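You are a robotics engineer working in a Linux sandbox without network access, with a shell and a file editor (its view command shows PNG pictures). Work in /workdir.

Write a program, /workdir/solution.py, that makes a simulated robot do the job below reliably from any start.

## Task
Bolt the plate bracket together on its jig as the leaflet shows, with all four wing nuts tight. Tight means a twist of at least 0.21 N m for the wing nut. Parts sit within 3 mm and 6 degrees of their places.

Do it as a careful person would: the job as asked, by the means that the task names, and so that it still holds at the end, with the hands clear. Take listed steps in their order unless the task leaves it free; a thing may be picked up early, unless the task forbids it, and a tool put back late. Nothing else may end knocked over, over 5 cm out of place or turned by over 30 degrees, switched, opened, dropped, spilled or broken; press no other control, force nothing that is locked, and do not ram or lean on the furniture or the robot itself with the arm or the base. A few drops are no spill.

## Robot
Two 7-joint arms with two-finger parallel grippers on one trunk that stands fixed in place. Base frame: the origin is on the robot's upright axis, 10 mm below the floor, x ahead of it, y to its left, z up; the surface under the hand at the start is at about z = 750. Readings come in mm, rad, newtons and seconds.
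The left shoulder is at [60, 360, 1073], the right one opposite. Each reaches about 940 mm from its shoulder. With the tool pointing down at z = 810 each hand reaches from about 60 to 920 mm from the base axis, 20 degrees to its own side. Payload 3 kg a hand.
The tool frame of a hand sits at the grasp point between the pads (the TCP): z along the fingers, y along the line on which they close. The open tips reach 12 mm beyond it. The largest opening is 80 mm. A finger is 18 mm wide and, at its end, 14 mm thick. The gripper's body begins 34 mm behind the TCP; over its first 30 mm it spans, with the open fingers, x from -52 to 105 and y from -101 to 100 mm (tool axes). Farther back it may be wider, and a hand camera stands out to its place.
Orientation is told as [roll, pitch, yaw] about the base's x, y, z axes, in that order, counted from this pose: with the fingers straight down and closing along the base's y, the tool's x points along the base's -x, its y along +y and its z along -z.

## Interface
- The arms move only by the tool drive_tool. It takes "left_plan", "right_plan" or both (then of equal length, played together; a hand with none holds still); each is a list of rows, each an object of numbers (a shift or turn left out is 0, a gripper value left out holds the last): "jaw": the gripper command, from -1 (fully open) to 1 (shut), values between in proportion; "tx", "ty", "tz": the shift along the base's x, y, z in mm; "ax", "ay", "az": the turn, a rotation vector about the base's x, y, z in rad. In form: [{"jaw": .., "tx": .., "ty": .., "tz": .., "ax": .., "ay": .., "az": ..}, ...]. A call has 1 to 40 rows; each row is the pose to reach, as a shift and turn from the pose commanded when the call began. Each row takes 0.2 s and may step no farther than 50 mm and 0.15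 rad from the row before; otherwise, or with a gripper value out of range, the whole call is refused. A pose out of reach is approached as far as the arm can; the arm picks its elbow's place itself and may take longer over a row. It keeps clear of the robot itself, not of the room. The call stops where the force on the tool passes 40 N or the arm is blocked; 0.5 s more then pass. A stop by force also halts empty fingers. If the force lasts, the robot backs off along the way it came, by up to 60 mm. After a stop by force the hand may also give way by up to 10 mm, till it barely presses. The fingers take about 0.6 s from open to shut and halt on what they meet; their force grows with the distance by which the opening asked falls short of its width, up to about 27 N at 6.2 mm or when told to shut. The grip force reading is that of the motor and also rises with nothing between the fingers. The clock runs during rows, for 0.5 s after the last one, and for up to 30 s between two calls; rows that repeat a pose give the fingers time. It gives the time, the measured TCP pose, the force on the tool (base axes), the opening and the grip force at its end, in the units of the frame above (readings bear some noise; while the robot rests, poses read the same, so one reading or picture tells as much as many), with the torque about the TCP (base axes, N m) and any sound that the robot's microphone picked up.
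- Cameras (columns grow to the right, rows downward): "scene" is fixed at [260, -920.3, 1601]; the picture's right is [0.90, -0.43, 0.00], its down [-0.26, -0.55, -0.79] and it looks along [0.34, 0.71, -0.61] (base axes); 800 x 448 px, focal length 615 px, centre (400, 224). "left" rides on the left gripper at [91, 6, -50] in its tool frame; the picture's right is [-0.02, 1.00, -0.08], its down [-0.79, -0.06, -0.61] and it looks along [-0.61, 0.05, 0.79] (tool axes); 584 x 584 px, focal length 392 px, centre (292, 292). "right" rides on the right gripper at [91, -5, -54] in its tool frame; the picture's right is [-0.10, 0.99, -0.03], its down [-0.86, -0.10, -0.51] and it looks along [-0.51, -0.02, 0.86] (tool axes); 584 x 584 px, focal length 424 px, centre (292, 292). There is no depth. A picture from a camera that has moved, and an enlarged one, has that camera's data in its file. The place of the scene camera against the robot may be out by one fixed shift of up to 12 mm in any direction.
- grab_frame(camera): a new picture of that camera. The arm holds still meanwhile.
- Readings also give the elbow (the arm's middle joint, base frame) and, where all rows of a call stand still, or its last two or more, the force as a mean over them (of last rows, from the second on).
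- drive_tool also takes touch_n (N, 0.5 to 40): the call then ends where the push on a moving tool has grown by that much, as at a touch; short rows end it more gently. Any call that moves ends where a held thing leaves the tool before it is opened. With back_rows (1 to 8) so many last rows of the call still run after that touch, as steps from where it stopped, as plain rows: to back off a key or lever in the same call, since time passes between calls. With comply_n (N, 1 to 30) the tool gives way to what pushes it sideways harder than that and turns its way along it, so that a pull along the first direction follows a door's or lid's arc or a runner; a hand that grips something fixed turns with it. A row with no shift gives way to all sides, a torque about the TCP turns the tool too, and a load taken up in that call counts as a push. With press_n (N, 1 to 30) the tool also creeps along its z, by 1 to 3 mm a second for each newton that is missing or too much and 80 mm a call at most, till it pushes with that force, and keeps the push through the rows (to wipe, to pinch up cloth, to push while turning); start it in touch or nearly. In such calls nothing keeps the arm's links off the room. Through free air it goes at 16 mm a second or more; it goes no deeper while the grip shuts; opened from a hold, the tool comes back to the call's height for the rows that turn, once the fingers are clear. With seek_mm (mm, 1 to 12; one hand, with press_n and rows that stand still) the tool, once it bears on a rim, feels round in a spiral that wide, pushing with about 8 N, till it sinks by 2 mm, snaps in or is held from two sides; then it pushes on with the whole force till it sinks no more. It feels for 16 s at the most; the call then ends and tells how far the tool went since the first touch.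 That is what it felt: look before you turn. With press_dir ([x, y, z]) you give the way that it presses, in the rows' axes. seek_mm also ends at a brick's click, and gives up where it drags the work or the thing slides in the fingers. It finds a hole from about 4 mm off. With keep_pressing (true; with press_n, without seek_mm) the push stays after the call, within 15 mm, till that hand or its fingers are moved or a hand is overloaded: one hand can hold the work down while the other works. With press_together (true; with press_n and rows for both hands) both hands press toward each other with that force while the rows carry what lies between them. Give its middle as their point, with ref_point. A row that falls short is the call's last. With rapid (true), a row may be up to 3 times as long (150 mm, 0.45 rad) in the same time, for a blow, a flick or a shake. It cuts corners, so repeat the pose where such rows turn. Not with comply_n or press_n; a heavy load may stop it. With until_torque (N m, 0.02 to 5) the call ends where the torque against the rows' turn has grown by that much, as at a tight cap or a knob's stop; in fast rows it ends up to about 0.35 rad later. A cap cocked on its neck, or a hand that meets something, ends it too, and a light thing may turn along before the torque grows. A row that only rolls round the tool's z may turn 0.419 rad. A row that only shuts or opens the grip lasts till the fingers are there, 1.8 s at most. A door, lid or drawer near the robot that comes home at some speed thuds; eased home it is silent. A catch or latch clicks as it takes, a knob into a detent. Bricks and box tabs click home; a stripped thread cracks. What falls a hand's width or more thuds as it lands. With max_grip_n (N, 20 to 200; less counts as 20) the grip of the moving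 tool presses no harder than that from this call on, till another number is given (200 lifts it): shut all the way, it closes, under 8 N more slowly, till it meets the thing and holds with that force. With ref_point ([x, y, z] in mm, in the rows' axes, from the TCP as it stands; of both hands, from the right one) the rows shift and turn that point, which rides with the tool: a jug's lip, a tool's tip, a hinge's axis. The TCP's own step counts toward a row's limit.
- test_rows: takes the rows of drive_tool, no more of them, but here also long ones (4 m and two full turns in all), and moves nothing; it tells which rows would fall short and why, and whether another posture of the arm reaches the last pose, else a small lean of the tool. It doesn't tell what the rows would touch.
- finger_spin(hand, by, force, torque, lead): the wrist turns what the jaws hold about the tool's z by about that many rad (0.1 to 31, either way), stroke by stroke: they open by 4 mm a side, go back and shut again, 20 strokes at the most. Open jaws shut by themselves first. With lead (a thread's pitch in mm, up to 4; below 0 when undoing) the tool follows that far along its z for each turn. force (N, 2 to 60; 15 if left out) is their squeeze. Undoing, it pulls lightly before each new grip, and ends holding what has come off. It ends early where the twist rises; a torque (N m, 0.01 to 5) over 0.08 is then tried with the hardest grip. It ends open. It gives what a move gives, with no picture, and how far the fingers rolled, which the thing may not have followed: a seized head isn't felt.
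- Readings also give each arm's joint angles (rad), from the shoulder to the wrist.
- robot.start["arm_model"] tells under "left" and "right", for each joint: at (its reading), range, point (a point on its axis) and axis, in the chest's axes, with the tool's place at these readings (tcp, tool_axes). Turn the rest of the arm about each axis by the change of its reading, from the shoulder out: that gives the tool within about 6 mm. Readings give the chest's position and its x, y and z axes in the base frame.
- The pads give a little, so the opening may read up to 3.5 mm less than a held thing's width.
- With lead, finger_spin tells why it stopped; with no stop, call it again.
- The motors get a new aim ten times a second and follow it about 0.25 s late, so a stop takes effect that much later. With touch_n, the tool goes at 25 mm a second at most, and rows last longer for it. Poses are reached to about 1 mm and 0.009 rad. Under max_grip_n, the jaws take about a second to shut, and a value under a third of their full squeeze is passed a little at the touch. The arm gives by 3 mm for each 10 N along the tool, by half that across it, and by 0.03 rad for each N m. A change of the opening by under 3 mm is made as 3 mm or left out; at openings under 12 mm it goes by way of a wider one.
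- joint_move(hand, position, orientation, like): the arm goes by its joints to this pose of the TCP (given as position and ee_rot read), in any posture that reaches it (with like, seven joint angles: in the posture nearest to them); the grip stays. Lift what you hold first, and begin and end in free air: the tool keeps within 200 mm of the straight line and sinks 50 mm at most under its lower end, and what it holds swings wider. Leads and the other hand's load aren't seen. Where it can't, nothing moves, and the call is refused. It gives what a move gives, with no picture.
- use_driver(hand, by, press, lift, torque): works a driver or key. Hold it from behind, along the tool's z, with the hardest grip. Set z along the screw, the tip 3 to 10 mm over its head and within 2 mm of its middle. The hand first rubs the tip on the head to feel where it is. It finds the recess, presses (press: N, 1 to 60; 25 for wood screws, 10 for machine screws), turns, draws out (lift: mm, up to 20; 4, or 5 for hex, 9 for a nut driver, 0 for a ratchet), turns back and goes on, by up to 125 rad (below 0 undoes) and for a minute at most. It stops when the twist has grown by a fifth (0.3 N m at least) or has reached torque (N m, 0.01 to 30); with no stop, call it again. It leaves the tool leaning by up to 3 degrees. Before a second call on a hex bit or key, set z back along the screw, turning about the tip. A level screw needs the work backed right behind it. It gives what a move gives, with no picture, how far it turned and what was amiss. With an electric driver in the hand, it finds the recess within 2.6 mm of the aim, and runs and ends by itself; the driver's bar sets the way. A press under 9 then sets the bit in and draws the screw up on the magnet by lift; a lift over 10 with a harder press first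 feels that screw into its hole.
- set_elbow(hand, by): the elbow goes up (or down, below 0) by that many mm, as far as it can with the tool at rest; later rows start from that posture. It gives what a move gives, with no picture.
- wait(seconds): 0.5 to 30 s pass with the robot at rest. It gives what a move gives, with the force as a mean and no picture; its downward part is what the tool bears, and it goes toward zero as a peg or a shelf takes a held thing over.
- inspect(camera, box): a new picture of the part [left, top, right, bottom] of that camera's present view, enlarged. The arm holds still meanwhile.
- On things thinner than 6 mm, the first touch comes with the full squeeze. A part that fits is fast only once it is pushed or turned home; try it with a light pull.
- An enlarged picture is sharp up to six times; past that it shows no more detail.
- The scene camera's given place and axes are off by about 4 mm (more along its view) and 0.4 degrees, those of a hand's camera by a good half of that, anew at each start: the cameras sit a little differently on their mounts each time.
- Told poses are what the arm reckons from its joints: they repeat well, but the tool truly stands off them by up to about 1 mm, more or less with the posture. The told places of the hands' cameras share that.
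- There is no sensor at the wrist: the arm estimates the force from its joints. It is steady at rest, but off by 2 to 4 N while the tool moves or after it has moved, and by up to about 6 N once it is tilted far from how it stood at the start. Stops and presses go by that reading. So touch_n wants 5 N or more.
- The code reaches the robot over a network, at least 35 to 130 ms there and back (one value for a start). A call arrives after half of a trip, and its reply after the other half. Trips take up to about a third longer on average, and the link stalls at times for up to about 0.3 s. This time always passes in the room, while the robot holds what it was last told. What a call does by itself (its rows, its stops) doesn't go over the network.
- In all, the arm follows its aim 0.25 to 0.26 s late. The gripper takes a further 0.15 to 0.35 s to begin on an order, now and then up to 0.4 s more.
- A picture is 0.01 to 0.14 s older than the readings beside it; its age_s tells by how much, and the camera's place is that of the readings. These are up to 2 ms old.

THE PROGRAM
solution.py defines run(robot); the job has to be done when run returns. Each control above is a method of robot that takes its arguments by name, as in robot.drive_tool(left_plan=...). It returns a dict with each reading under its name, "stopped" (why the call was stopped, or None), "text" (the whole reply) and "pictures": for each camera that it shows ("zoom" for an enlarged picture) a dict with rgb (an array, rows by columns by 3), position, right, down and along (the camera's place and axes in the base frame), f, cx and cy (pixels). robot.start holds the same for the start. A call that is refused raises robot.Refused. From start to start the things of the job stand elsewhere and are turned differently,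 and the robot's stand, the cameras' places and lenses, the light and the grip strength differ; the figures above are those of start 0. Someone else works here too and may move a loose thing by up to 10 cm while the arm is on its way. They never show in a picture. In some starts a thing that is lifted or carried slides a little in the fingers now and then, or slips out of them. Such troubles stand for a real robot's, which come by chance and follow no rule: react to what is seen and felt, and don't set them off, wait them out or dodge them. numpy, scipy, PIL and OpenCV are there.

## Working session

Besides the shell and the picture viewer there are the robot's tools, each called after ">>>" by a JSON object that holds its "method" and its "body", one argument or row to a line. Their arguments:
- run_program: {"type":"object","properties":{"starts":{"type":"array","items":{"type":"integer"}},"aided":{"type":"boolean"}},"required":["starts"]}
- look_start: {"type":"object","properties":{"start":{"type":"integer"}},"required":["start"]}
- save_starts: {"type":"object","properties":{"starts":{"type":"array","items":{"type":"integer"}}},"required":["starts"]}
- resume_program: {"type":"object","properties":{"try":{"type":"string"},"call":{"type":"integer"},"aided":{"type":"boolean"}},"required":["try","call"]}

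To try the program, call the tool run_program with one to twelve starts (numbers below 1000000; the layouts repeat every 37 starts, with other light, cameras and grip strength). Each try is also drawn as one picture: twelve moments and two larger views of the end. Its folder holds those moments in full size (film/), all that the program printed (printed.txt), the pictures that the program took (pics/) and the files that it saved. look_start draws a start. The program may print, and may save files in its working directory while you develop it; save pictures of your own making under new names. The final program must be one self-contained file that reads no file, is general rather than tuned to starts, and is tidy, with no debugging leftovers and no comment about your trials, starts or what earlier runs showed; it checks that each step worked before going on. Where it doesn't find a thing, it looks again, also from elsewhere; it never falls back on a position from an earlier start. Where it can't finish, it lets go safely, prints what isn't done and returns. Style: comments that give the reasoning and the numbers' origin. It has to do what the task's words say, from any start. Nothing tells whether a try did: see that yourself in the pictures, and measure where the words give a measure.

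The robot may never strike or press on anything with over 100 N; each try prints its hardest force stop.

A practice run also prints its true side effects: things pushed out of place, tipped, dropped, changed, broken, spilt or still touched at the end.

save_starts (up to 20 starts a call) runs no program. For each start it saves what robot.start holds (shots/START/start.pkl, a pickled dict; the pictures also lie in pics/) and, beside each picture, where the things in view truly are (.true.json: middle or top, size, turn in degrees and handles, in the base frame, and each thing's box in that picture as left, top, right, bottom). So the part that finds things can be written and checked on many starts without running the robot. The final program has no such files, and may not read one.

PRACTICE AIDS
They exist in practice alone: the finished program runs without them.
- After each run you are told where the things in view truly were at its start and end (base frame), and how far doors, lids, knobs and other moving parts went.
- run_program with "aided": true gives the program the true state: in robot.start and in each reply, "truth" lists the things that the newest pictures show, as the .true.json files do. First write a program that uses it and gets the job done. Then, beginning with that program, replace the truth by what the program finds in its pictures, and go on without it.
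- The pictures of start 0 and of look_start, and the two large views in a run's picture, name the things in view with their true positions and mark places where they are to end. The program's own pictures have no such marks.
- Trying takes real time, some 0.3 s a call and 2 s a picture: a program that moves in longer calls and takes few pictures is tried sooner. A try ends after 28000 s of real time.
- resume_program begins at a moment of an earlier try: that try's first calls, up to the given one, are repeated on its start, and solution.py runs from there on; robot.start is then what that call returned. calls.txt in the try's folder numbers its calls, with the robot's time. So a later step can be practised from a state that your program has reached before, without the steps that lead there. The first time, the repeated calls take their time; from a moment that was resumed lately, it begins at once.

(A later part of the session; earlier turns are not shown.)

```bash
cd /workdir && cmp solution.py tmp/final_074.py && echo same && grep -n "def " src/i_job.py && cat build.sh
```

```text
same
15:def seated(kind, pose, seat):
25:    def lower(self, arm, pose, guarded=14.0):
38:    def rise(self, arm):
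48:    def lost(arm):
51:    def check_place(self, arm, part):
59:    def pick(self, part, grip):
84:    def nudge(self, part, arm, tool, way, press):
97:    def check_hold(self, arm, also=()):
117:    def let_go(self, arm):
123:    def set_down(self, planner, arm, use):
152:    def seat_for(self, arm, seat):
161:    def line_up(self, planner, arm):
196:    def insert(self, arm, way):
212:    def start_nut(self, arm, seat):
226:    def stroke(self, arm, nut, seat, step):
229:        def over_wings(roll):
258:    def wrench(arm, end, step):
269:    def fit(self, planner, arm):
286:    def note_fitted(self, part, seat):
#!/bin/bash
# build.sh [final | TRY CALL] ; extra.py is appended to development builds
cd /workdir
if [ "$1" = final ]; then cat src/[a-y]_*.py > solution.py; else
cat src/[a-y]_*.py zdebug.py extra.py > solution.py
if [ -n "$1" ]; then python3 - $1 $2 >> solution.py <<'P'
import sys,pickle,zlib,base64
s=pickle.load(open(f'/workdir/runs/{sys.argv[1]}/states.pkl','rb'))[0][int(sys.argv[2])];s['call']=int(sys.argv[2])
print('D.state=%r'%base64.b64encode(zlib.compress(pickle.dumps(s))))
P
fi; fi
python3 -c "import solution" && wc -l solution.py
```

```bash
cd /workdir && sed -n 1,260p src/i_job.py
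```

```text
# ---------------------------------------------------------------------------
# Handling the parts.
# ---------------------------------------------------------------------------

TOUCH = 8.0  # N; the force estimate drifts by up to 4 N in a move
SAG = 3.5  # a touch may come so early: stretched out, an arm hangs about 2 mm lower than it reckons
STRADDLE = 14.0  # an opening just wider than a nut's hub
BACKLASH = 26 * DEG  # fingers that straddle the wings turn so far before their edges meet them
TWIST = 0.45  # N m; the task asks for 0.21, and the estimate is off by up to 0.2
# How far aside and above its seat (mm) a fitted part may be seen, and how far it may lean (degrees).
LEEWAY = {BOLT: (3.5, 2, 5), PLATE: (2.5, 2.5, 2), LINER: (2.5, 2.5, 2),
          SPACER: (3.5, 3, 5), WASHER: (3.5, 3, 5), NUT: (6, 7, 12)}


def seated(kind, pose, seat):
    """Whether a part is on its seat. A nut may be anywhere on its bolt's end, and is given the benefit
    of the doubt: beside the bolt it would be 9.5 mm off, and taken up again it would lift the bracket."""
    off = inverse(seat) @ pose
    aside, above, lean = LEEWAY[kind]
    return (np.linalg.norm(off[:2, 3]) < aside and -2 < off[2, 3] < above and abs(off[2, 2]) > np.cos(lean * DEG)
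            and (kind not in SHEETS or abs(off[1, 0]) < 2 * DEG))


class Fitter(Lookout):
    def lower(self, arm, pose, guarded=14.0):
        """Go down to a pose, feeling for a touch on the last part. Gives by how much it fell short."""
        above = shift(0, 0, guarded) @ pose
        if arm.aim[2, 3] > above[2, 3] + 1 and (stopped := arm.drive([above], stride=25, rest=1)):
            raise Setback(f"the {arm.side} arm was stopped on its way down: {stopped}")
        # The force estimate may jump by itself; only a real touch comes again at the same height.
        height = np.inf
        while arm.pose[2, 3] < height - 1 and arm.pose[2, 3] > pose[2, 3] + 0.7:
            height = arm.pose[2, 3]
            if not arm.drive([pose], stride=3.5, rest=1, touch_n=TOUCH) or self.lost(arm):
                break
        return arm.pose[2, 3] - pose[2, 3]

    def rise(self, arm):
        """Straight up, slowly while the fingers are beside other things."""
        top = self.aloft(arm, arm.aim)
        steps = [shift(0, 0, lift) @ arm.aim for lift in (3, 9, 20) if arm.aim[2, 3] + lift < top[2, 3]]
        if stopped := arm.drive(steps + [top], stride=25, rest=1):
            raise Setback(f"the {arm.side} arm was stopped on its way up: {stopped}")
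        if np.abs(arm.error(top) / AIM_STEP).max() > 1.7:  # a search for a hole leaves the commanded pose elsewhere
            arm.aim = arm.pose

    @staticmethod
    def lost(arm):
        return arm.load and arm.width < arm.grip.width - 4.5  # the pads give by up to 3.5 mm

    def check_place(self, arm, part):
        """Someone may have moved the part while the arm was on its way."""
        view = self.close_up(arm, apply(part.pose, part.shape.corners), 10)
        pose, support = fit([view], part.shape, part.pose, (1, 1, 1, 0.02, 0.02, 0.02), 1.5)
        moved = np.linalg.norm(apply(pose, part.shape.middle) - part.middle)
        if support < HINTED or moved > 2 + part.shape.radius / 60:
            raise Setback(f"the {part.kind.name} isn't as it was seen")

    def pick(self, part, grip):
        arm, name = grip.arm, part.kind.name
        part.failed_grips.append(grip.tool)  # so that a second try is made another way
        self.travel(arm, grip.tool, grip.opening)
        self.check_place(arm, part)
        if self.lower(arm, grip.tool) > SAG:
            raise Setback(f"the fingers met something on their way to the {name}")
        arm.set_opening(0)
        hold = inverse(arm.pose) @ part.pose
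        hold[1, 3] = (inverse(grip.tool) @ part.pose)[1, 3]  # the fingers have centred it
        least, most = grip.width - 4, grip.width + 1.5
        if part.kind is NUT and grip.width < 20:  # taken by one wing, it may swivel till the pads span about 10 mm
            least = 6
        if part.kind in SHEETS and grip.width < 20:  # taken by its faces, it slants between the pads till it is lifted
            most = 18
            hold = about((0, 0, 5), aligning(hold[:3, 2], (0, np.sign(hold[1, 2]), 0))) @ hold
        # No part weighs 6 N: what pulls harder than that is fast on the board.
        if (not least < arm.width < most
                or arm.drive([shift(0, 0, 6) @ arm.aim], stride=3, rest=1) or arm.force[2] < -6):
            arm.set_opening(grip.opening)
            raise Setback(f"the fingers didn't take the {name} as planned")
        arm.load, arm.grip, arm.hold = part, grip._replace(width=min(grip.width, arm.width + 2)), hold
        arm.skyline = self.bench.skyline(part)
        self.rise(arm)

    def nudge(self, part, arm, tool, way, press):
        """Push or drag a part with the shut fingers. Where it ends up is looked for afresh."""
        self.travel(arm, tool, 0)
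        if self.lower(arm, tool) > SAG:
            raise Setback(f"the fingers met something on their way to the {part.kind.name}")
        feel = {"press_n": press, "press_dir": [0, 0, -1]} if press else {"touch_n": TOUCH}
        arm.drive([tool] * 3 + [shift(way) @ tool], stride=4, **feel)
        arm.aim = arm.pose
        part.pose = shift((arm.pose - tool)[:3, 3]) @ part.pose
        self.bench.strike(part)
        arm.drive([shift(2 * UP - 3 * unit(way) * (not press)) @ arm.aim], rest=1)
        self.rise(arm)

    def check_hold(self, arm, also=()):
        """See how the part sits in the fingers. Gives the picture and how far (mm) it has slid."""
        part = arm.load
        if self.lost(arm):
            raise Setback(f"the {part.kind.name} has slipped")
        view = arm.look(np.vstack([apply(arm.pose @ arm.hold, part.shape.corners), *also]), 7)
        # In the tool's frame: the pads leave a part free to slide along them and to swing between them.
        inner = view.seen_from(arm.pose)
        hold, support = fit([inner], part.shape, arm.hold, (0.4, 0.4, 0.5, 0.02, 0.03, 0.1), 1.2)
        if support < 0.65:
            guesses = [about((0, 0, 6), turn(0, angle, 0)) @ arm.hold for angle in np.linspace(-0.4, 0.4, 17)]
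            other = search([inner], part.shape, guesses, grid(8, 0.7, (0, 2)), (2, 0.4, 2, 0.05, 0.1, 0.2), 0.7, 8)
            if other[1] > support + 0.08:
                hold, support = other
        if support < HINTED:
            raise Setback(f"the {part.kind.name} isn't seen in the fingers")
        slid = np.linalg.norm((hold - arm.hold)[:3, 3]) + 20 * np.linalg.norm((hold - arm.hold)[:3, 2])
        arm.hold = hold
        return view, slid

    def let_go(self, arm):
        arm.load.pose = arm.pose @ arm.hold
        arm.set_opening(max(16, arm.grip.width + 2 * PLAY))
        arm.load = None
        self.rise(arm)

    def set_down(self, planner, arm, use):
        """Set the held part down at a free place, and see how it comes to rest."""
        part, guarded = arm.load, 14
        if part.kind in SHEETS:  # taken by one end it may hang down, and must be lifted higher
            with contextlib.suppress(Setback):
                self.check_hold(arm)
        for step in range(2):  # plan again once it is known how the part sits in the fingers
            tool = planner.release(arm.grip, arm.hold, use)[1]
            if tool is None and use == STAND:
                return self.set_down(planner, arm, SHIFT)
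            tool = arm.grip.tool if tool is None else tool
            if step == 0 or np.abs(arm.error(self.aloft(arm, tool)) / AIM_STEP).max() > 5:
                self.travel(arm, tool)
            if step == 0:
                try:
                    self.check_hold(arm)
                except Setback:  # however it hangs there, the touch tells when it is down
                    guarded = 45
        self.lower(arm, tool, guarded)
        self.let_go(arm)
        part.staged, part.failed_grips = True, []
        if part.kind not in SHEETS:
            seen = self.bench.identify(arm.look(part.middle, 40), part.middle, [part.kind])
            if not seen:
                self.bench.strike(part)
                raise Setback(f"the {part.kind.name} isn't where it was let go")
            self.bench.settle(part, seen.pose)
            part.eye = seen.eye

    def seat_for(self, arm, seat):
        """A seat's pose as this arm reckons it: on a socket, or on the line through all four."""
        y, z = seat[1:3, 3]
        if y in arm.stations:
            return arm.stations[y] @ shift(0, 0, z)
        stations = max((other.stations for other in (arm, *self.arms)), key=len)
        slope, middle = np.polyfit(list(stations), [pose[:3, 3] for pose in stations.values()], 1)
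        return shift(middle) @ turn(0, 0, heading(slope) - np.pi / 2) @ seat

    def line_up(self, planner, arm):
        """Bring the part 2.5 mm over the socket or the bolts. Gives how far it then has to go down."""
        kind = arm.load.kind
        tool = planner.release(arm.grip, arm.hold, FIT)[1]
        if tool is None:
            raise Setback(f"the {kind.name} can't be fitted as it is held")
        seat = self.seat_for(arm, planner.seat)
        planned = inverse(self.bench.board @ planner.seat) @ tool @ arm.hold
        entry = (SOCKET_TOP if kind is BOLT else SOCKET_FLOOR + BOLT_LENGTH) - planner.seat[2, 3] - planned[2, 3]
        self.travel(arm, tool)
        if kind is BOLT and (stopped := arm.drive([shift(0, 0, entry + 14) @ tool], stride=25, rest=2)):
            raise Setback(f"the {arm.side} arm was stopped over the socket: {stopped}")
        if kind in SHEETS:
            self.check_hold(arm)
        else:
            # In one picture of both, the camera's errors cancel.
            shape = {BOLT: SOCKET, NUT: BOLT_IN_WASHER}.get(kind, BOLT_TIP)
            guess = seat @ shift(0, 0, (0 if kind is BOLT else SOCKET_FLOOR) - planner.seat[2, 3])
            view, slid = self.check_hold(arm, [apply(guess, shape.corners)])
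            if slid > 2.5:  # one picture can't tell well how far it slid along the line of sight
                raise Setback(f"the {kind.name} has slid in the fingers")
            view.screens.append((kind.shape, arm.pose @ arm.hold))
            pose, support = search([view], shape, [guess], grid(2, 0.4), (0.7, 0.7, 0.3, 1e-3, 1e-3, 1e-3), 0.5)
            if support < FAINT:
                self.bench.last_loss, self.bench.searched = guess[:3, 3], False
                raise Setback(f"something covers the {kind.name}'s seat")
            seat = shift(pose[:3, 3] - guess[:3, 3]) @ seat
        tool = within_reach(arm, seat @ planned @ inverse(arm.hold))[1]
        tool[:3, 3] += (seat @ planned)[:3, 3] - (tool @ arm.hold)[:3, 3]
        if not np.isfinite(arm.strain(tool) + crowding(planner.relief, tool, tool[None, :3, 3])):
            raise Setback(f"the {kind.name} can't be fitted as it is held")
        if stopped := arm.settle_at(shift(0, 0, entry + 2.5) @ tool):
            raise Setback(f"the {arm.side} arm was stopped over the jig: {stopped}")
        return entry + 2.5

    def insert(self, arm, way):
        """Lower the lined-up part by that many mm, feeling for the hole if it bears on a rim."""
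        kind, goal = arm.load.kind, shift(0, 0, -way) @ arm.aim
        # A bolt's head on the socket's rim yields only a few newtons before it is at depth: aim lower.
        deeper = shift(0, 0, -1.5 if kind is BOLT else 0)
        for seek in (False, True):
            if not seek or arm.drive([arm.aim], rest=2, press_n=6, seek_mm=2.5):
                self.lower(arm, deeper @ placed(arm.aim, np.r_[arm.aim[:2, 3], goal[2, 3]]), way + 10)
            # What is 4 mm down its bolts slides the rest of the way by itself.
            if self.lost(arm) or arm.pose[2, 3] - goal[2, 3] < max(1.5, way - 6.5):
                if seek and kind is BOLT:  # the search goes on a little after the head is in, and cocks the bolt
                    arm.aim = arm.pose
                    arm.drive([goal], stride=2, rest=1)
                return self.let_go(arm)
        raise Setback(f"the {kind.name} didn't go down onto its seat")

    def start_nut(self, arm, seat):
        """Press the lined-up nut onto its bolt and turn it as far as the wrist goes, then spin
        it down to a turn or two short of its seat. A nut that clamps the light bracket before
        the others are on would let the hand tip it off their bolts."""
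        nut = arm.load
        arm.drive([shift(0, 0, -4) @ arm.aim], stride=1, rest=1)  # 0.7 mm of lead-in; the rest gives 2.5 N
        angle = np.ptp(arm.roll_range) - 1.4
        arm.spin(angle, PITCH * angle / (2 * np.pi), 0.3)
        self.let_go(arm)
        nut.pose = placed(nut.pose, apply(seat, (0, 0, 4.9)))
        for _ in range(7):
            if self.stroke(arm, nut, seat, 0.4):
                break

    def stroke(self, arm, nut, seat, step):
        """Turn a nut on by half a turn, in rows of that many rad. Open fingers push against
        its wings: pinched by their tips, it would slip at 0.2 N m. Gives whether it is tight."""
        def over_wings(roll):
            middle = np.r_[seat[:2, 3], max(nut.pose[2, 3], seat[2, 3]) + NUT.height + 3]
            tool = within_reach(arm, arm.posed(middle + FINGERTIP * UP, roll=roll))[1]
            tool = placed(tool, middle) @ shift(0, 0, -FINGERTIP)
            return tool @ turn(0, 0, wrap(heading(tool[:3, 0]) - heading(nut.pose[:3, 0]), np.pi))

        tool = over_wings(arm.wound_back + 0.2 - np.pi / 2)
        if np.linalg.norm((tool - arm.aim)[:2, 3]) > 3:
            self.travel(arm, tool, STRADDLE)
        arm.spin(arm.roll - arm.attitude(tool)[1], opening=STRADDLE)
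        view = arm.look(apply(nut.pose, NUT.shape.corners), 10)
        guesses = [placed(yaw @ half, nut.pose[:3, 3]) for yaw in YAWS[:12] for half in (np.eye(4), turn(0, 0, 0.13))]
        pose, support = search([view], NUT.shape, guesses, grid(3, 0.6), (1, 1, 0.5, 0.02, 0.02, 0.1), 0.6)
        if support < HINTED:
            raise Setback("the wing nut isn't seen on its bolt")
        nut.pose = placed(turn(0, 0, heading(pose[:3, 0])), nut.pose[:3, 3])
        tool = over_wings(min(arm.attitude(tool)[1], arm.roll_range[1] - 0.35 - np.pi / 2))
        if stopped := arm.settle_at(shift(0, 0, -9.5) @ tool, [tool, shift(0, 0, -4) @ tool]):  # 2 mm short of the hub
            raise Setback(f"the {arm.side} arm was stopped beside a wing nut: {stopped}")
        before = arm.roll
        tight = self.wrench(arm, max(before - np.pi - BACKLASH, arm.roll_range[0] + 0.4), step)
        turned = max(0, before - arm.roll - BACKLASH)
        nut.pose = shift(0, 0, -PITCH * turned / (2 * np.pi)) @ nut.pose @ turn(0, 0, -turned)
        eased = arm.aim @ turn(0, 0, -0.27)
        if arm.drive([eased, shift(0, 0, 10) @ eased], STRADDLE + 6, stride=5):  # the call ends as the wings come free
            arm.drive([shift(0, 0, 10) @ eased], STRADDLE + 6, stride=5)
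        return tight

    @staticmethod
    def wrench(arm, end, step):
        """Roll on to an end, or till the nut bears the twist with the arm at rest. The twist grows
        by only 0.004 N m a degree, and it dips as the jaws give and close again: so go on in steps."""
```

```bash
cd /workdir && cat src/g_plan.py
```

```text
# ---------------------------------------------------------------------------
# Choosing how to take a part and where to put it. Costs are 0 for what is
# easy and grow by about 1 with each thing that is close to failing.
# ---------------------------------------------------------------------------

FIT, STAND, SHIFT = "fit", "stand up", "shift"
WING_EDGES = np.array([(15.0, 0, 9.2), (7.7, 0, 13.4)])  # facing points on the two long edges of a wing
WING_PADS = np.array([3.0, 0, 5.2])  # from there to the pads' middles, so that they clear the hub by 3 mm
PLAY = 4.0  # between each open finger and the part
DODGES = ([(0, 0, 0)], [(0, 0, cant) for cant in (5, 9, 13, 18, 24)],  # tried in turn; see grips
          list(itertools.product((-7, -4, 4, 7), (0,), (0, 18))),
          list(itertools.product((-3, 0, 3), (-14, 14), (0, 18))))
LEANS = [np.eye(4)] + [turn(yaw[:3, 0] * lean * DEG) for lean in (15, 30) for yaw in YAWS[::6]]
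Pinch = collections.namedtuple("Pinch", "ends bite leans uses risk pads", defaults=[0, 0])
Grip = collections.namedtuple("Grip", "cost arm tool width opening uses")
Move = collections.namedtuple("Move", "cost part grip use")
Nudge = collections.namedtuple("Nudge", "arm tool way press")


def pinches(part):
    """The ways to take a part: the two points that the pads meet, how far past them the
    fingertips should reach, the leans (degrees) about that line, what it is good for, a
    cost for its risk, and how far from those points the pads' middles are to be."""
    kind, pose = part.kind, part.pose
    wide = (0, 6, -6, 13, -13, 22, -22, 32, -32)

    def across(z, width, direction):
        return apply(pose, (0, 0, z)) + np.outer((-0.5, 0.5), width * direction)

    if kind in SHEETS:
        edges = across(kind.height / 2, 56, pose[:3, 0])
        faces = across(kind.height / 2, kind.height, pose[:3, 2]) + 21 * np.sign(pose[2, 0]) * pose[:3, 0]  # if on edge
        return [Pinch(ends + along * pose[:3, 1], 7 if kind is PLATE else 4, wide[:5],
                      (SHIFT,) if along or ends is faces else (FIT, SHIFT))
                for along in range(-88, 89, 22) for ends in (edges, faces)]
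    if kind is NUT:
        tips, hub = across(11.8, 32.2, pose[:3, 0]), Pinch(across(4, 13, pose[:3, 1]), 3, wide, (SHIFT,))
        if part.upright:
            return [Pinch(tips, 7, (0,), (FIT, SHIFT)), Pinch(tips, 7, wide[1:], (SHIFT,)), hub]
        # On its hub's side a nut rolls till one tip touches the board, and that tip may slip under
        # the finger. The raised wing, taken across its nearly parallel edges, is the safer hold.
        risk = 3 if abs(pose[2, 2]) < 0.3 else 0
        found = [Pinch(tips, 14, (0,), (STAND,), risk), Pinch(tips, 7, wide, (SHIFT,), risk), hub]
        for side in (1, -1):
            wing = pose @ np.diag([side, side, 1, 1])
            edges = Pinch(apply(wing, WING_EDGES), 7, (0, -8, -14), (STAND, SHIFT), 2 * (wing[2, 0] < -0.1),
                          wing[:3, :3] @ WING_PADS)
            found += [edges, edges._replace(leans=wide[3:], uses=(SHIFT,)),
                      Pinch(across(8.2, 16.5, pose[:3, 2]) + 7 * wing[:3, 0], 6, wide, (SHIFT,), 1)]
        return found
    if part.upright:
        z, width, bite = {BOLT: (32, 6, 7), SPACER: (10, 18, 6), WASHER: (0.8, 18, 3)}[kind]
        return [Pinch(across(z, width, yaw[:3, 0]), bite, wide, (FIT, SHIFT)) for yaw in YAWS[:12]]
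    side = unit(np.cross(pose[:3, 2], UP))
    if kind is BOLT:
        return [Pinch(across(28, 6, side), 6, (-24, -28, -32), (STAND,))] + [
            Pinch(across(z, width, direction), 5, wide, (SHIFT,)) for z, width, direction
            in ((18, 6, side), (30, 6, side), (2, 11.5, side), (BOLT_LENGTH / 2, BOLT_LENGTH, pose[:3, 2]))]
    rim = Pinch(across(kind.height / 2, 18, side), 7, wide, (STAND, SHIFT))
    return [rim] if kind is WASHER else [rim, Pinch(across(8, 16, pose[:3, 2]), 5, wide, (SHIFT,))]


def crowding(relief, tool, fingers):
    """The cost of how near the hand comes to other things."""
    gap = relief.clearance(apply(tool, BODY_SKIN), 6)
    if gap < 2:
        return np.inf
    return np.interp(gap, (2, 10), (1, 0)) + 0.4 * sum(relief.clearance(fingers, margin) < -1 for margin in (3, 6))


def within_reach(arm, tool):
    """The cost of a pose and the pose, leaned outward by the few degrees that the pads
    forgive if the arm can't take it otherwise."""
    for lean in range(8):
        axis = np.cross(unit((tool[:3, 3] - arm.shoulder) * (1, 1, 0)), UP)
        pose = about(tool[:3, 3], turn(axis * lean * DEG)) @ tool if lean else tool
        strain = arm.strain(pose)
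        if np.isfinite(strain) or not 760 < np.linalg.norm((tool[:3, 3] - arm.shoulder)[:2]) < 960:
            break
    return strain + 0.5 * lean, pose


def grips(part, arms, relief, dodges, wanted=(FIT, STAND, SHIFT)):
    """The grips in which the arms can take a part, the best first. To get at a part that lies
    against or across something, a dodge moves the pads sideways (mm), turns them (degrees),
    or cants the hand along with the part's slope (by up to so many degrees)."""
    found = []
    for pinch, flip, play, dodge in itertools.product(pinches(part), (1, -1), (PLAY, PLAY / 2), dodges):
        offset, skew, cant = np.multiply(dodge, (1, DEG, DEG))
        line = flip * (pinch.ends[1] - pinch.ends[0])
        slope = np.arcsin(unit(line)[2])
        cant = np.clip(slope, -cant, cant)
        if abs(slope - cant) > 32 * DEG:  # steeper than friction holds
            continue
        width = np.linalg.norm(line) * np.cos(slope - cant)
        depth = pinch.bite + width / 2 * np.tan(abs(slope - cant)) - FINGERTIP
        # Openings under 14 mm can't be set directly, and a sheet's face may slant between the fingers.
        opening = max(30 if part.kind in SHEETS else 14, round(width + 2 * play))
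        sweep = np.vstack([finger_skin(round(width)), finger_skin(opening)])
        square = (shift(pinch.ends.mean(0) + pinch.pads)
                  @ turn(0, 0, heading(line) + skew - np.pi / 2) @ turn(cant, 0, 0))
        # Stood up the other way round, a part would tip the camera into the board.
        backward = part.kind in (BOLT, NUT) and square[:3, 0] @ part.pose[:3, 2] > 0.2
        uses = [use for use in pinch.uses if use in wanted and (use == SHIFT or not any(dodge))
                and not (use == STAND and backward)]
        for lean, arm in itertools.product(pinch.leans if uses else (), arms):
            # On a leaning pad the low corner reaches deepest; what is stood up sticks out foot first.
            aside = 0 if part.upright else 4 if lean < -15 else -4 if lean > 15 or pinch.uses == (STAND,) else 0
            strain, tool = within_reach(arm, square @ turn(0, lean * DEG, 0) @ DOWN @ shift(offset - aside, 0, depth))
            if np.isinf(strain):
                continue
            # The fingertips may just touch what the part lies on.
            tool[2, 3] += max(0, -0.8 - relief.clearance(apply(tool, sweep), round(play / 2)))
            ends = apply(inverse(tool), pinch.ends)
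            bite = min(FINGERTIP - ends[:, 2].max(), ends[:, 2].min() - PAD_TOP - 2, PAD - np.abs(ends[:, 0]).max())
            if bite < 1.1:  # a shutting finger would ride up on the part
                continue
            cost = (pinch.risk + strain + crowding(relief, tool, apply(tool, sweep))
                    + np.interp(bite, (0.7, 3), (1.5, 0)) + np.interp(abs(slope - cant) / DEG, (20, 32), (0, 4))
                    + (PLAY - play) / 2 + (abs(lean) / 20 if part.upright or STAND not in pinch.uses else 0)
                    + np.interp(np.linalg.norm(pinch.ends.mean(0) - part.middle), (20, 90), (0, 2))
                    + sum(np.linalg.norm(tool - failed) < 3 and tool[:3, 0] @ failed[:3, 0] > 0.9
                          for failed in part.failed_grips) ** 2)
            if np.isfinite(cost):
                found.append(Grip(cost, arm, tool, width, opening, uses))
    return sorted(found, key=lambda grip: grip.cost)


class Planner:
    """Plans for one part, whose seat is a pose in the board's frame."""

    def __init__(self, bench, arms, part, seat, others=None):
        self.bench, self.arms, self.part, self.seat = bench, arms, part, seat
        self.relief = bench.relief(bench.parts(without=part) if others is None else others)

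    def spots(self):
        """Free places to set the part down, with costs, for an arm that can then fit it."""
        board, kind = self.bench.board, self.part.kind
        goal = apply(board, self.seat[:3, 3])
        fitter = min(self.arms, key=lambda arm: np.linalg.norm(goal - arm.shoulder))
        if kind is WASHER:  # on a rest its rim stands free for the fingers
            points, radii = [apply(board @ rest, (x, 0, REST_TOP)) for rest in RESTS for x in (-7, 7)], (12, 30)
        else:
            points, radii = apply(board, grid(380, 20)), (22, 44)
        free = self.relief.heights < points[0][2] + 0.5
        if kind is not WASHER:
            free &= self.relief.heights > self.bench.level - 0.5
        room = cv2.distanceTransform(free.astype(np.uint8), cv2.DIST_L2, 3)
        spots = []
        for point in points:
            radius = room[tuple((point[:2] - Relief.CORNER).astype(int))]
            cost = np.interp(radius, radii, (2, 0), left=np.inf) + within_reach(fitter, fitter.posed(point))[0]
            if np.isfinite(cost):
                spots.append((cost + np.linalg.norm(point - (goal + self.part.middle) / 2) / 500, point))
        return sorted(spots, key=lambda spot: spot[0])

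    def fittings(self, arm, hold):
        """Poses of the tool that bring the part onto its seat; a nut with the wrist wound back for a long turn."""
        kind, seat = self.part.kind, self.bench.board @ self.seat
        if kind is NUT:
            return [(0, seat @ turn(0, 0, arm.wound_back - arm.attitude(seat @ inverse(hold))[1]) @ inverse(hold))]
        return [(0, seat @ yaw @ inverse(hold)) for yaw in YAWS[::24 // kind.fold]]

    def set_downs(self, arm, tool, hold, use):
        """Poses of the tool that set the part down: level as it was taken, or tipped about
        the fingers' line toward upright. The hand's body stops that tipping near 55 degrees;
        the part falls the rest of the way by itself, if it is well short of the angle at
        which it would topple back: 47 degrees for a nut or spacer, 18 for a bolt."""
        kind = self.part.kind
        if kind in SHEETS:
            poses = [self.bench.board @ cradle @ yaw for cradle in CRADLES for yaw in YAWS[::12]]
            slant = rotvec(aligning(-hold[2, :3], UP))  # in the fingers; the hand may have no room to level all of it
            free = [pose for pose in poses if self.relief.clearance(apply(pose, SHEET_FACE), 6) > -1]
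            lift = 24 * np.linalg.norm(slant)  # which keeps the low side over the rests' ends
            return [(2 * share, shift(0, 0, 0.5 + share * lift) @ pose @ turn(share * slant) @ inverse(hold))
                    for share in (0, 0.3, 0.6) for pose in free]
        tips = [(1, np.eye(4))]
        if self.part.upright:
            tips.append((0, aligning((tool @ hold)[:3, 2], UP)))
        if use == STAND:
            axis = (tool @ hold)[:3, 2] * (1 if kind in (BOLT, NUT) else np.sign(hold[0, 2]))
            whole = np.arctan2(abs(np.cross(axis, UP) @ tool[:3, 1]), axis[2])
            most = (9 if kind is BOLT else 38) * DEG
            tips = [turn(tool[:3, 1] * (whole - short)) for short in np.linspace(0.2, 1, 9) * most]
            shares = [np.arccos(tip[2, :3] @ axis) / most for tip in tips]
            tips = [(3 * share ** 3, tip) for share, tip in zip(shares, tips) if 0.35 < share < 1.01]
            # From upside down a nut takes several goes, by way of the other attitudes in which it rests.
            tips += [(2 + steady, turn(tool[:3, 1] * (whole - steady - 4 * DEG)))
                     for steady in set(kind.steady_tilts) if 0 < steady < np.arccos(axis[2]) - 20 * DEG]
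        options = []
        for extra, tip in tips:
            for yaw in YAWS[::2]:
                pose = kind.resting(yaw @ tip @ tool @ hold)
                # Lying with its foot away from the robot, a part is easiest to stand up.
                askew = 0 if use == STAND or self.part.upright else 1 + pose[0, 2]
                options.append((extra + askew, pose @ inverse(hold)))
        least = 60 if use == SHIFT and self.part.staged else 0  # where it lies now has proved no good
        spots = [(cost, point) for cost, point in self.spots if np.linalg.norm((point - arm.shoulder)[:2]) < 810
                 and np.linalg.norm(point - self.part.middle) > least][:60]
        return ((cost + extra, shift(point + 0.5 * UP) @ pose) for (cost, point), (extra, pose)
                in sorted(itertools.product(spots, options), key=lambda pair: pair[0][0] + pair[1][0]))

    def release(self, grip, hold, use, bound=np.inf):
        """The cost and the tool's pose of the best place to let go, if it costs less than the bound."""
        if use == FIT and self.seat[1, 3] not in grip.arm.stations and len(grip.arm.stations) < len(STATIONS):
            return np.inf, None
        sweep = np.vstack([finger_skin(round(grip.width)), finger_skin(round(grip.width + 2 * PLAY))])
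        best = np.inf, None
        options = self.fittings(grip.arm, hold) if use == FIT else self.set_downs(grip.arm, grip.tool, hold, use)
        for cost, tool in options:
            if cost > min(bound, best[0]) - 0.1:
                break
            strain, tool = within_reach(grip.arm, tool) if use == FIT else (grip.arm.strain(tool), tool)
            if cost + strain >= min(bound, best[0]):
                continue
            fall = max(0, 0.5 - self.relief.clearance(apply(tool, sweep), 1))
            if fall > 5:
                continue
            tool = shift(0, 0, fall) @ tool
            swing = abs(grip.arm.attitude(tool)[1] - grip.arm.attitude(grip.tool)[1])
            cost += strain + fall / 5 + swing / 20 + crowding(self.relief, tool, apply(tool, sweep))
            if cost < min(bound, best[0]) and use == SHIFT and self.part.kind is BOLT and not self.part.upright:
                # To stand a bolt up the hand leans, and its camera then needs room low over the board.
                cost += 3 * (not grips(Part(BOLT, tool @ hold, 1), self.arms, self.relief, DODGES[0], [STAND]))
            if cost < min(bound, best[0]):
                best = cost, tool
        return best

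    def move(self, arms, uses):
        """The best next move with the part: the one that gets on with the job, unless
        setting it down at a better place first makes that much easier."""
        part, best = self.part, Move(np.inf, self.part, None, None)
        for dodges in DODGES:
            options = grips(part, arms, self.relief, dodges, uses)
            for use, grip in itertools.product(uses, options):
                detour = 0 if use != SHIFT else 20 if part.staged else 3
                if use in grip.uses and detour + grip.cost < best.cost - 0.3:
                    hold = inverse(grip.tool) @ part.pose
                    cost = detour + grip.cost + self.release(grip, hold, use, best.cost - detour - grip.cost)[0]
                    if cost < best.cost:
                        best = Move(cost, part, grip, use)
            if best.cost < 7:
                break
        return best

    def slides(self, least):
        """Free paths for the part to slide on: first the shortest to where it can be taken, then the longest."""
        part, paths = self.part, []
        points = apply(part.pose, part.shape.points[::3])
        for length, yaw in itertools.product((20, 40, 70, 110), YAWS[::6 if part.kind in SHEETS else 2]):
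            way = (turn(0, 0, heading(part.pose[:3, 1])) @ yaw)[:3, 0] * length
            path = np.linspace(0 * way, way, 1 + length // 3)
            # It may graze things by 2 mm, and go on lying under what it lies under now.
            beneath = np.min([self.relief.under(points + path[:, None] + aside) for aside in ring(2.5, 0, 4)], 0)
            sunk = points[:, 2] + 2 < beneath
            if np.mean(sunk & ~sunk[0], 1).max() < 0.01 and self.bench.on_table(points + way).all():
                pose = shift(path[-3]) @ part.pose  # the fingers start a little behind it
                moved = Part(part.kind, self.relief.laid(pose) if part.kind in SHEETS else pose, part.support)
                costs = [grip.cost for grip in grips(moved, self.arms, self.relief, DODGES[0] + DODGES[1])]
                from_jig = np.linalg.norm(moved.middle - self.bench.board[:3, 3])
                rank = min(costs) + length / 30 if costs and length >= least else 30 - (length + from_jig) / 60
                paths.append((rank, path))
        return [path for _, path in sorted(paths, key=lambda entry: entry[0])]

    def pushes(self, own, path):
        """Poses of the shut fingers squarely behind the part, as low as the path allows."""
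        part, ahead = self.part, turn(0, 0, heading(path[-1]))
        for lean, aside, yaw in itertools.product(LEANS, (0, 3, -3, 6, -6, 9, -9), YAWS[::6]):
            tool = shift(part.middle + aside * ahead[:3, 1]) @ lean @ ahead @ yaw @ DOWN
            tool[:2, 3] -= FINGERTIP * tool[:2, 2]
            while own.clearance(apply(tool, SHUT_TIPS), 4) < 0:
                tool = shift(-ahead[:3, 0]) @ tool
            tool[2, 3] += 0.3 - self.relief.clearance(np.vstack(apply(tool, finger_skin(0)) + path[:, None]), 2)
            if apply(tool, SHUT_TIPS)[:, 2].min() > self.bench.level + SOCKET_TOP:  # grazing the stack would tip it
                tool[2, 3] += 2.5
            tips = apply(tool, SHUT_TIPS)
            if np.percentile(own.under(tips + 14 * ahead[:3, 0]) - tips[:, 2], 90) > 2.5:
                yield tool, None

    def drags(self, own):
        """Poses of the shut fingers on top of the part, those that bear nearest to its middle first.
        Not for what may lie on the stack: 1 N on its edge tips it."""
        part, asides, found = self.part, grid(24, 2), []
        for lean, yaw in itertools.product(LEANS, YAWS) if own.heights.max() < self.bench.level + SOCKET_TOP else ():
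            tool = placed(self.bench.board, part.middle) @ lean @ yaw @ DOWN @ shift(0, 0, -FINGERTIP)
            tips, fingers = (apply(tool, points) + asides[:, None] for points in (SHUT_TIPS, finger_skin(0)))
            sunk = own.under(tips) - tips[..., 2]
            lifts = sunk.max(1)
            borne = sunk > lifts[:, None] - 0.5
            free = (borne.sum(1) > 1) & (lifts > (self.relief.under(fingers, 2) - fingers[..., 2]).max(1) + 0.5)
            contacts = np.mean(tips - part.middle, 1, where=borne[..., None])
            costs = np.where(free, np.hypot(*contacts.T[:2]) + np.hypot(*asides.T[:2]) / 5 + 10 * tilt(lean), np.inf)
            if free.any():
                found.append((costs.min(), shift((asides + np.outer(lifts, UP))[costs.argmin()]) @ tool))
        return [(tool, 5) for _, tool in sorted(found, key=lambda entry: entry[0])]

    def nudge(self, least):
        """Where the fingers can't get round the part, a push or a drag that touches nothing else."""
        own, fingers = Relief(0, [(self.part.shape, self.part.pose)]), finger_skin(0)
        drags = self.drags(own)
        for path in self.slides(least):
            for tool, press in itertools.chain(self.pushes(own, path), drags):
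                poses = [shift(step) @ tool for step in path]
                arm = min(self.arms, key=lambda arm: arm.strain(poses[0]) + arm.strain(poses[-1]))
                if all(arm.strain(pose) + crowding(self.relief, pose, apply(pose, fingers)) < 3
                       and self.relief.clearance(apply(pose, fingers), 2) > 0 for pose in poses):
                    return Nudge(arm, tool, path[-1], press)
        return None
```

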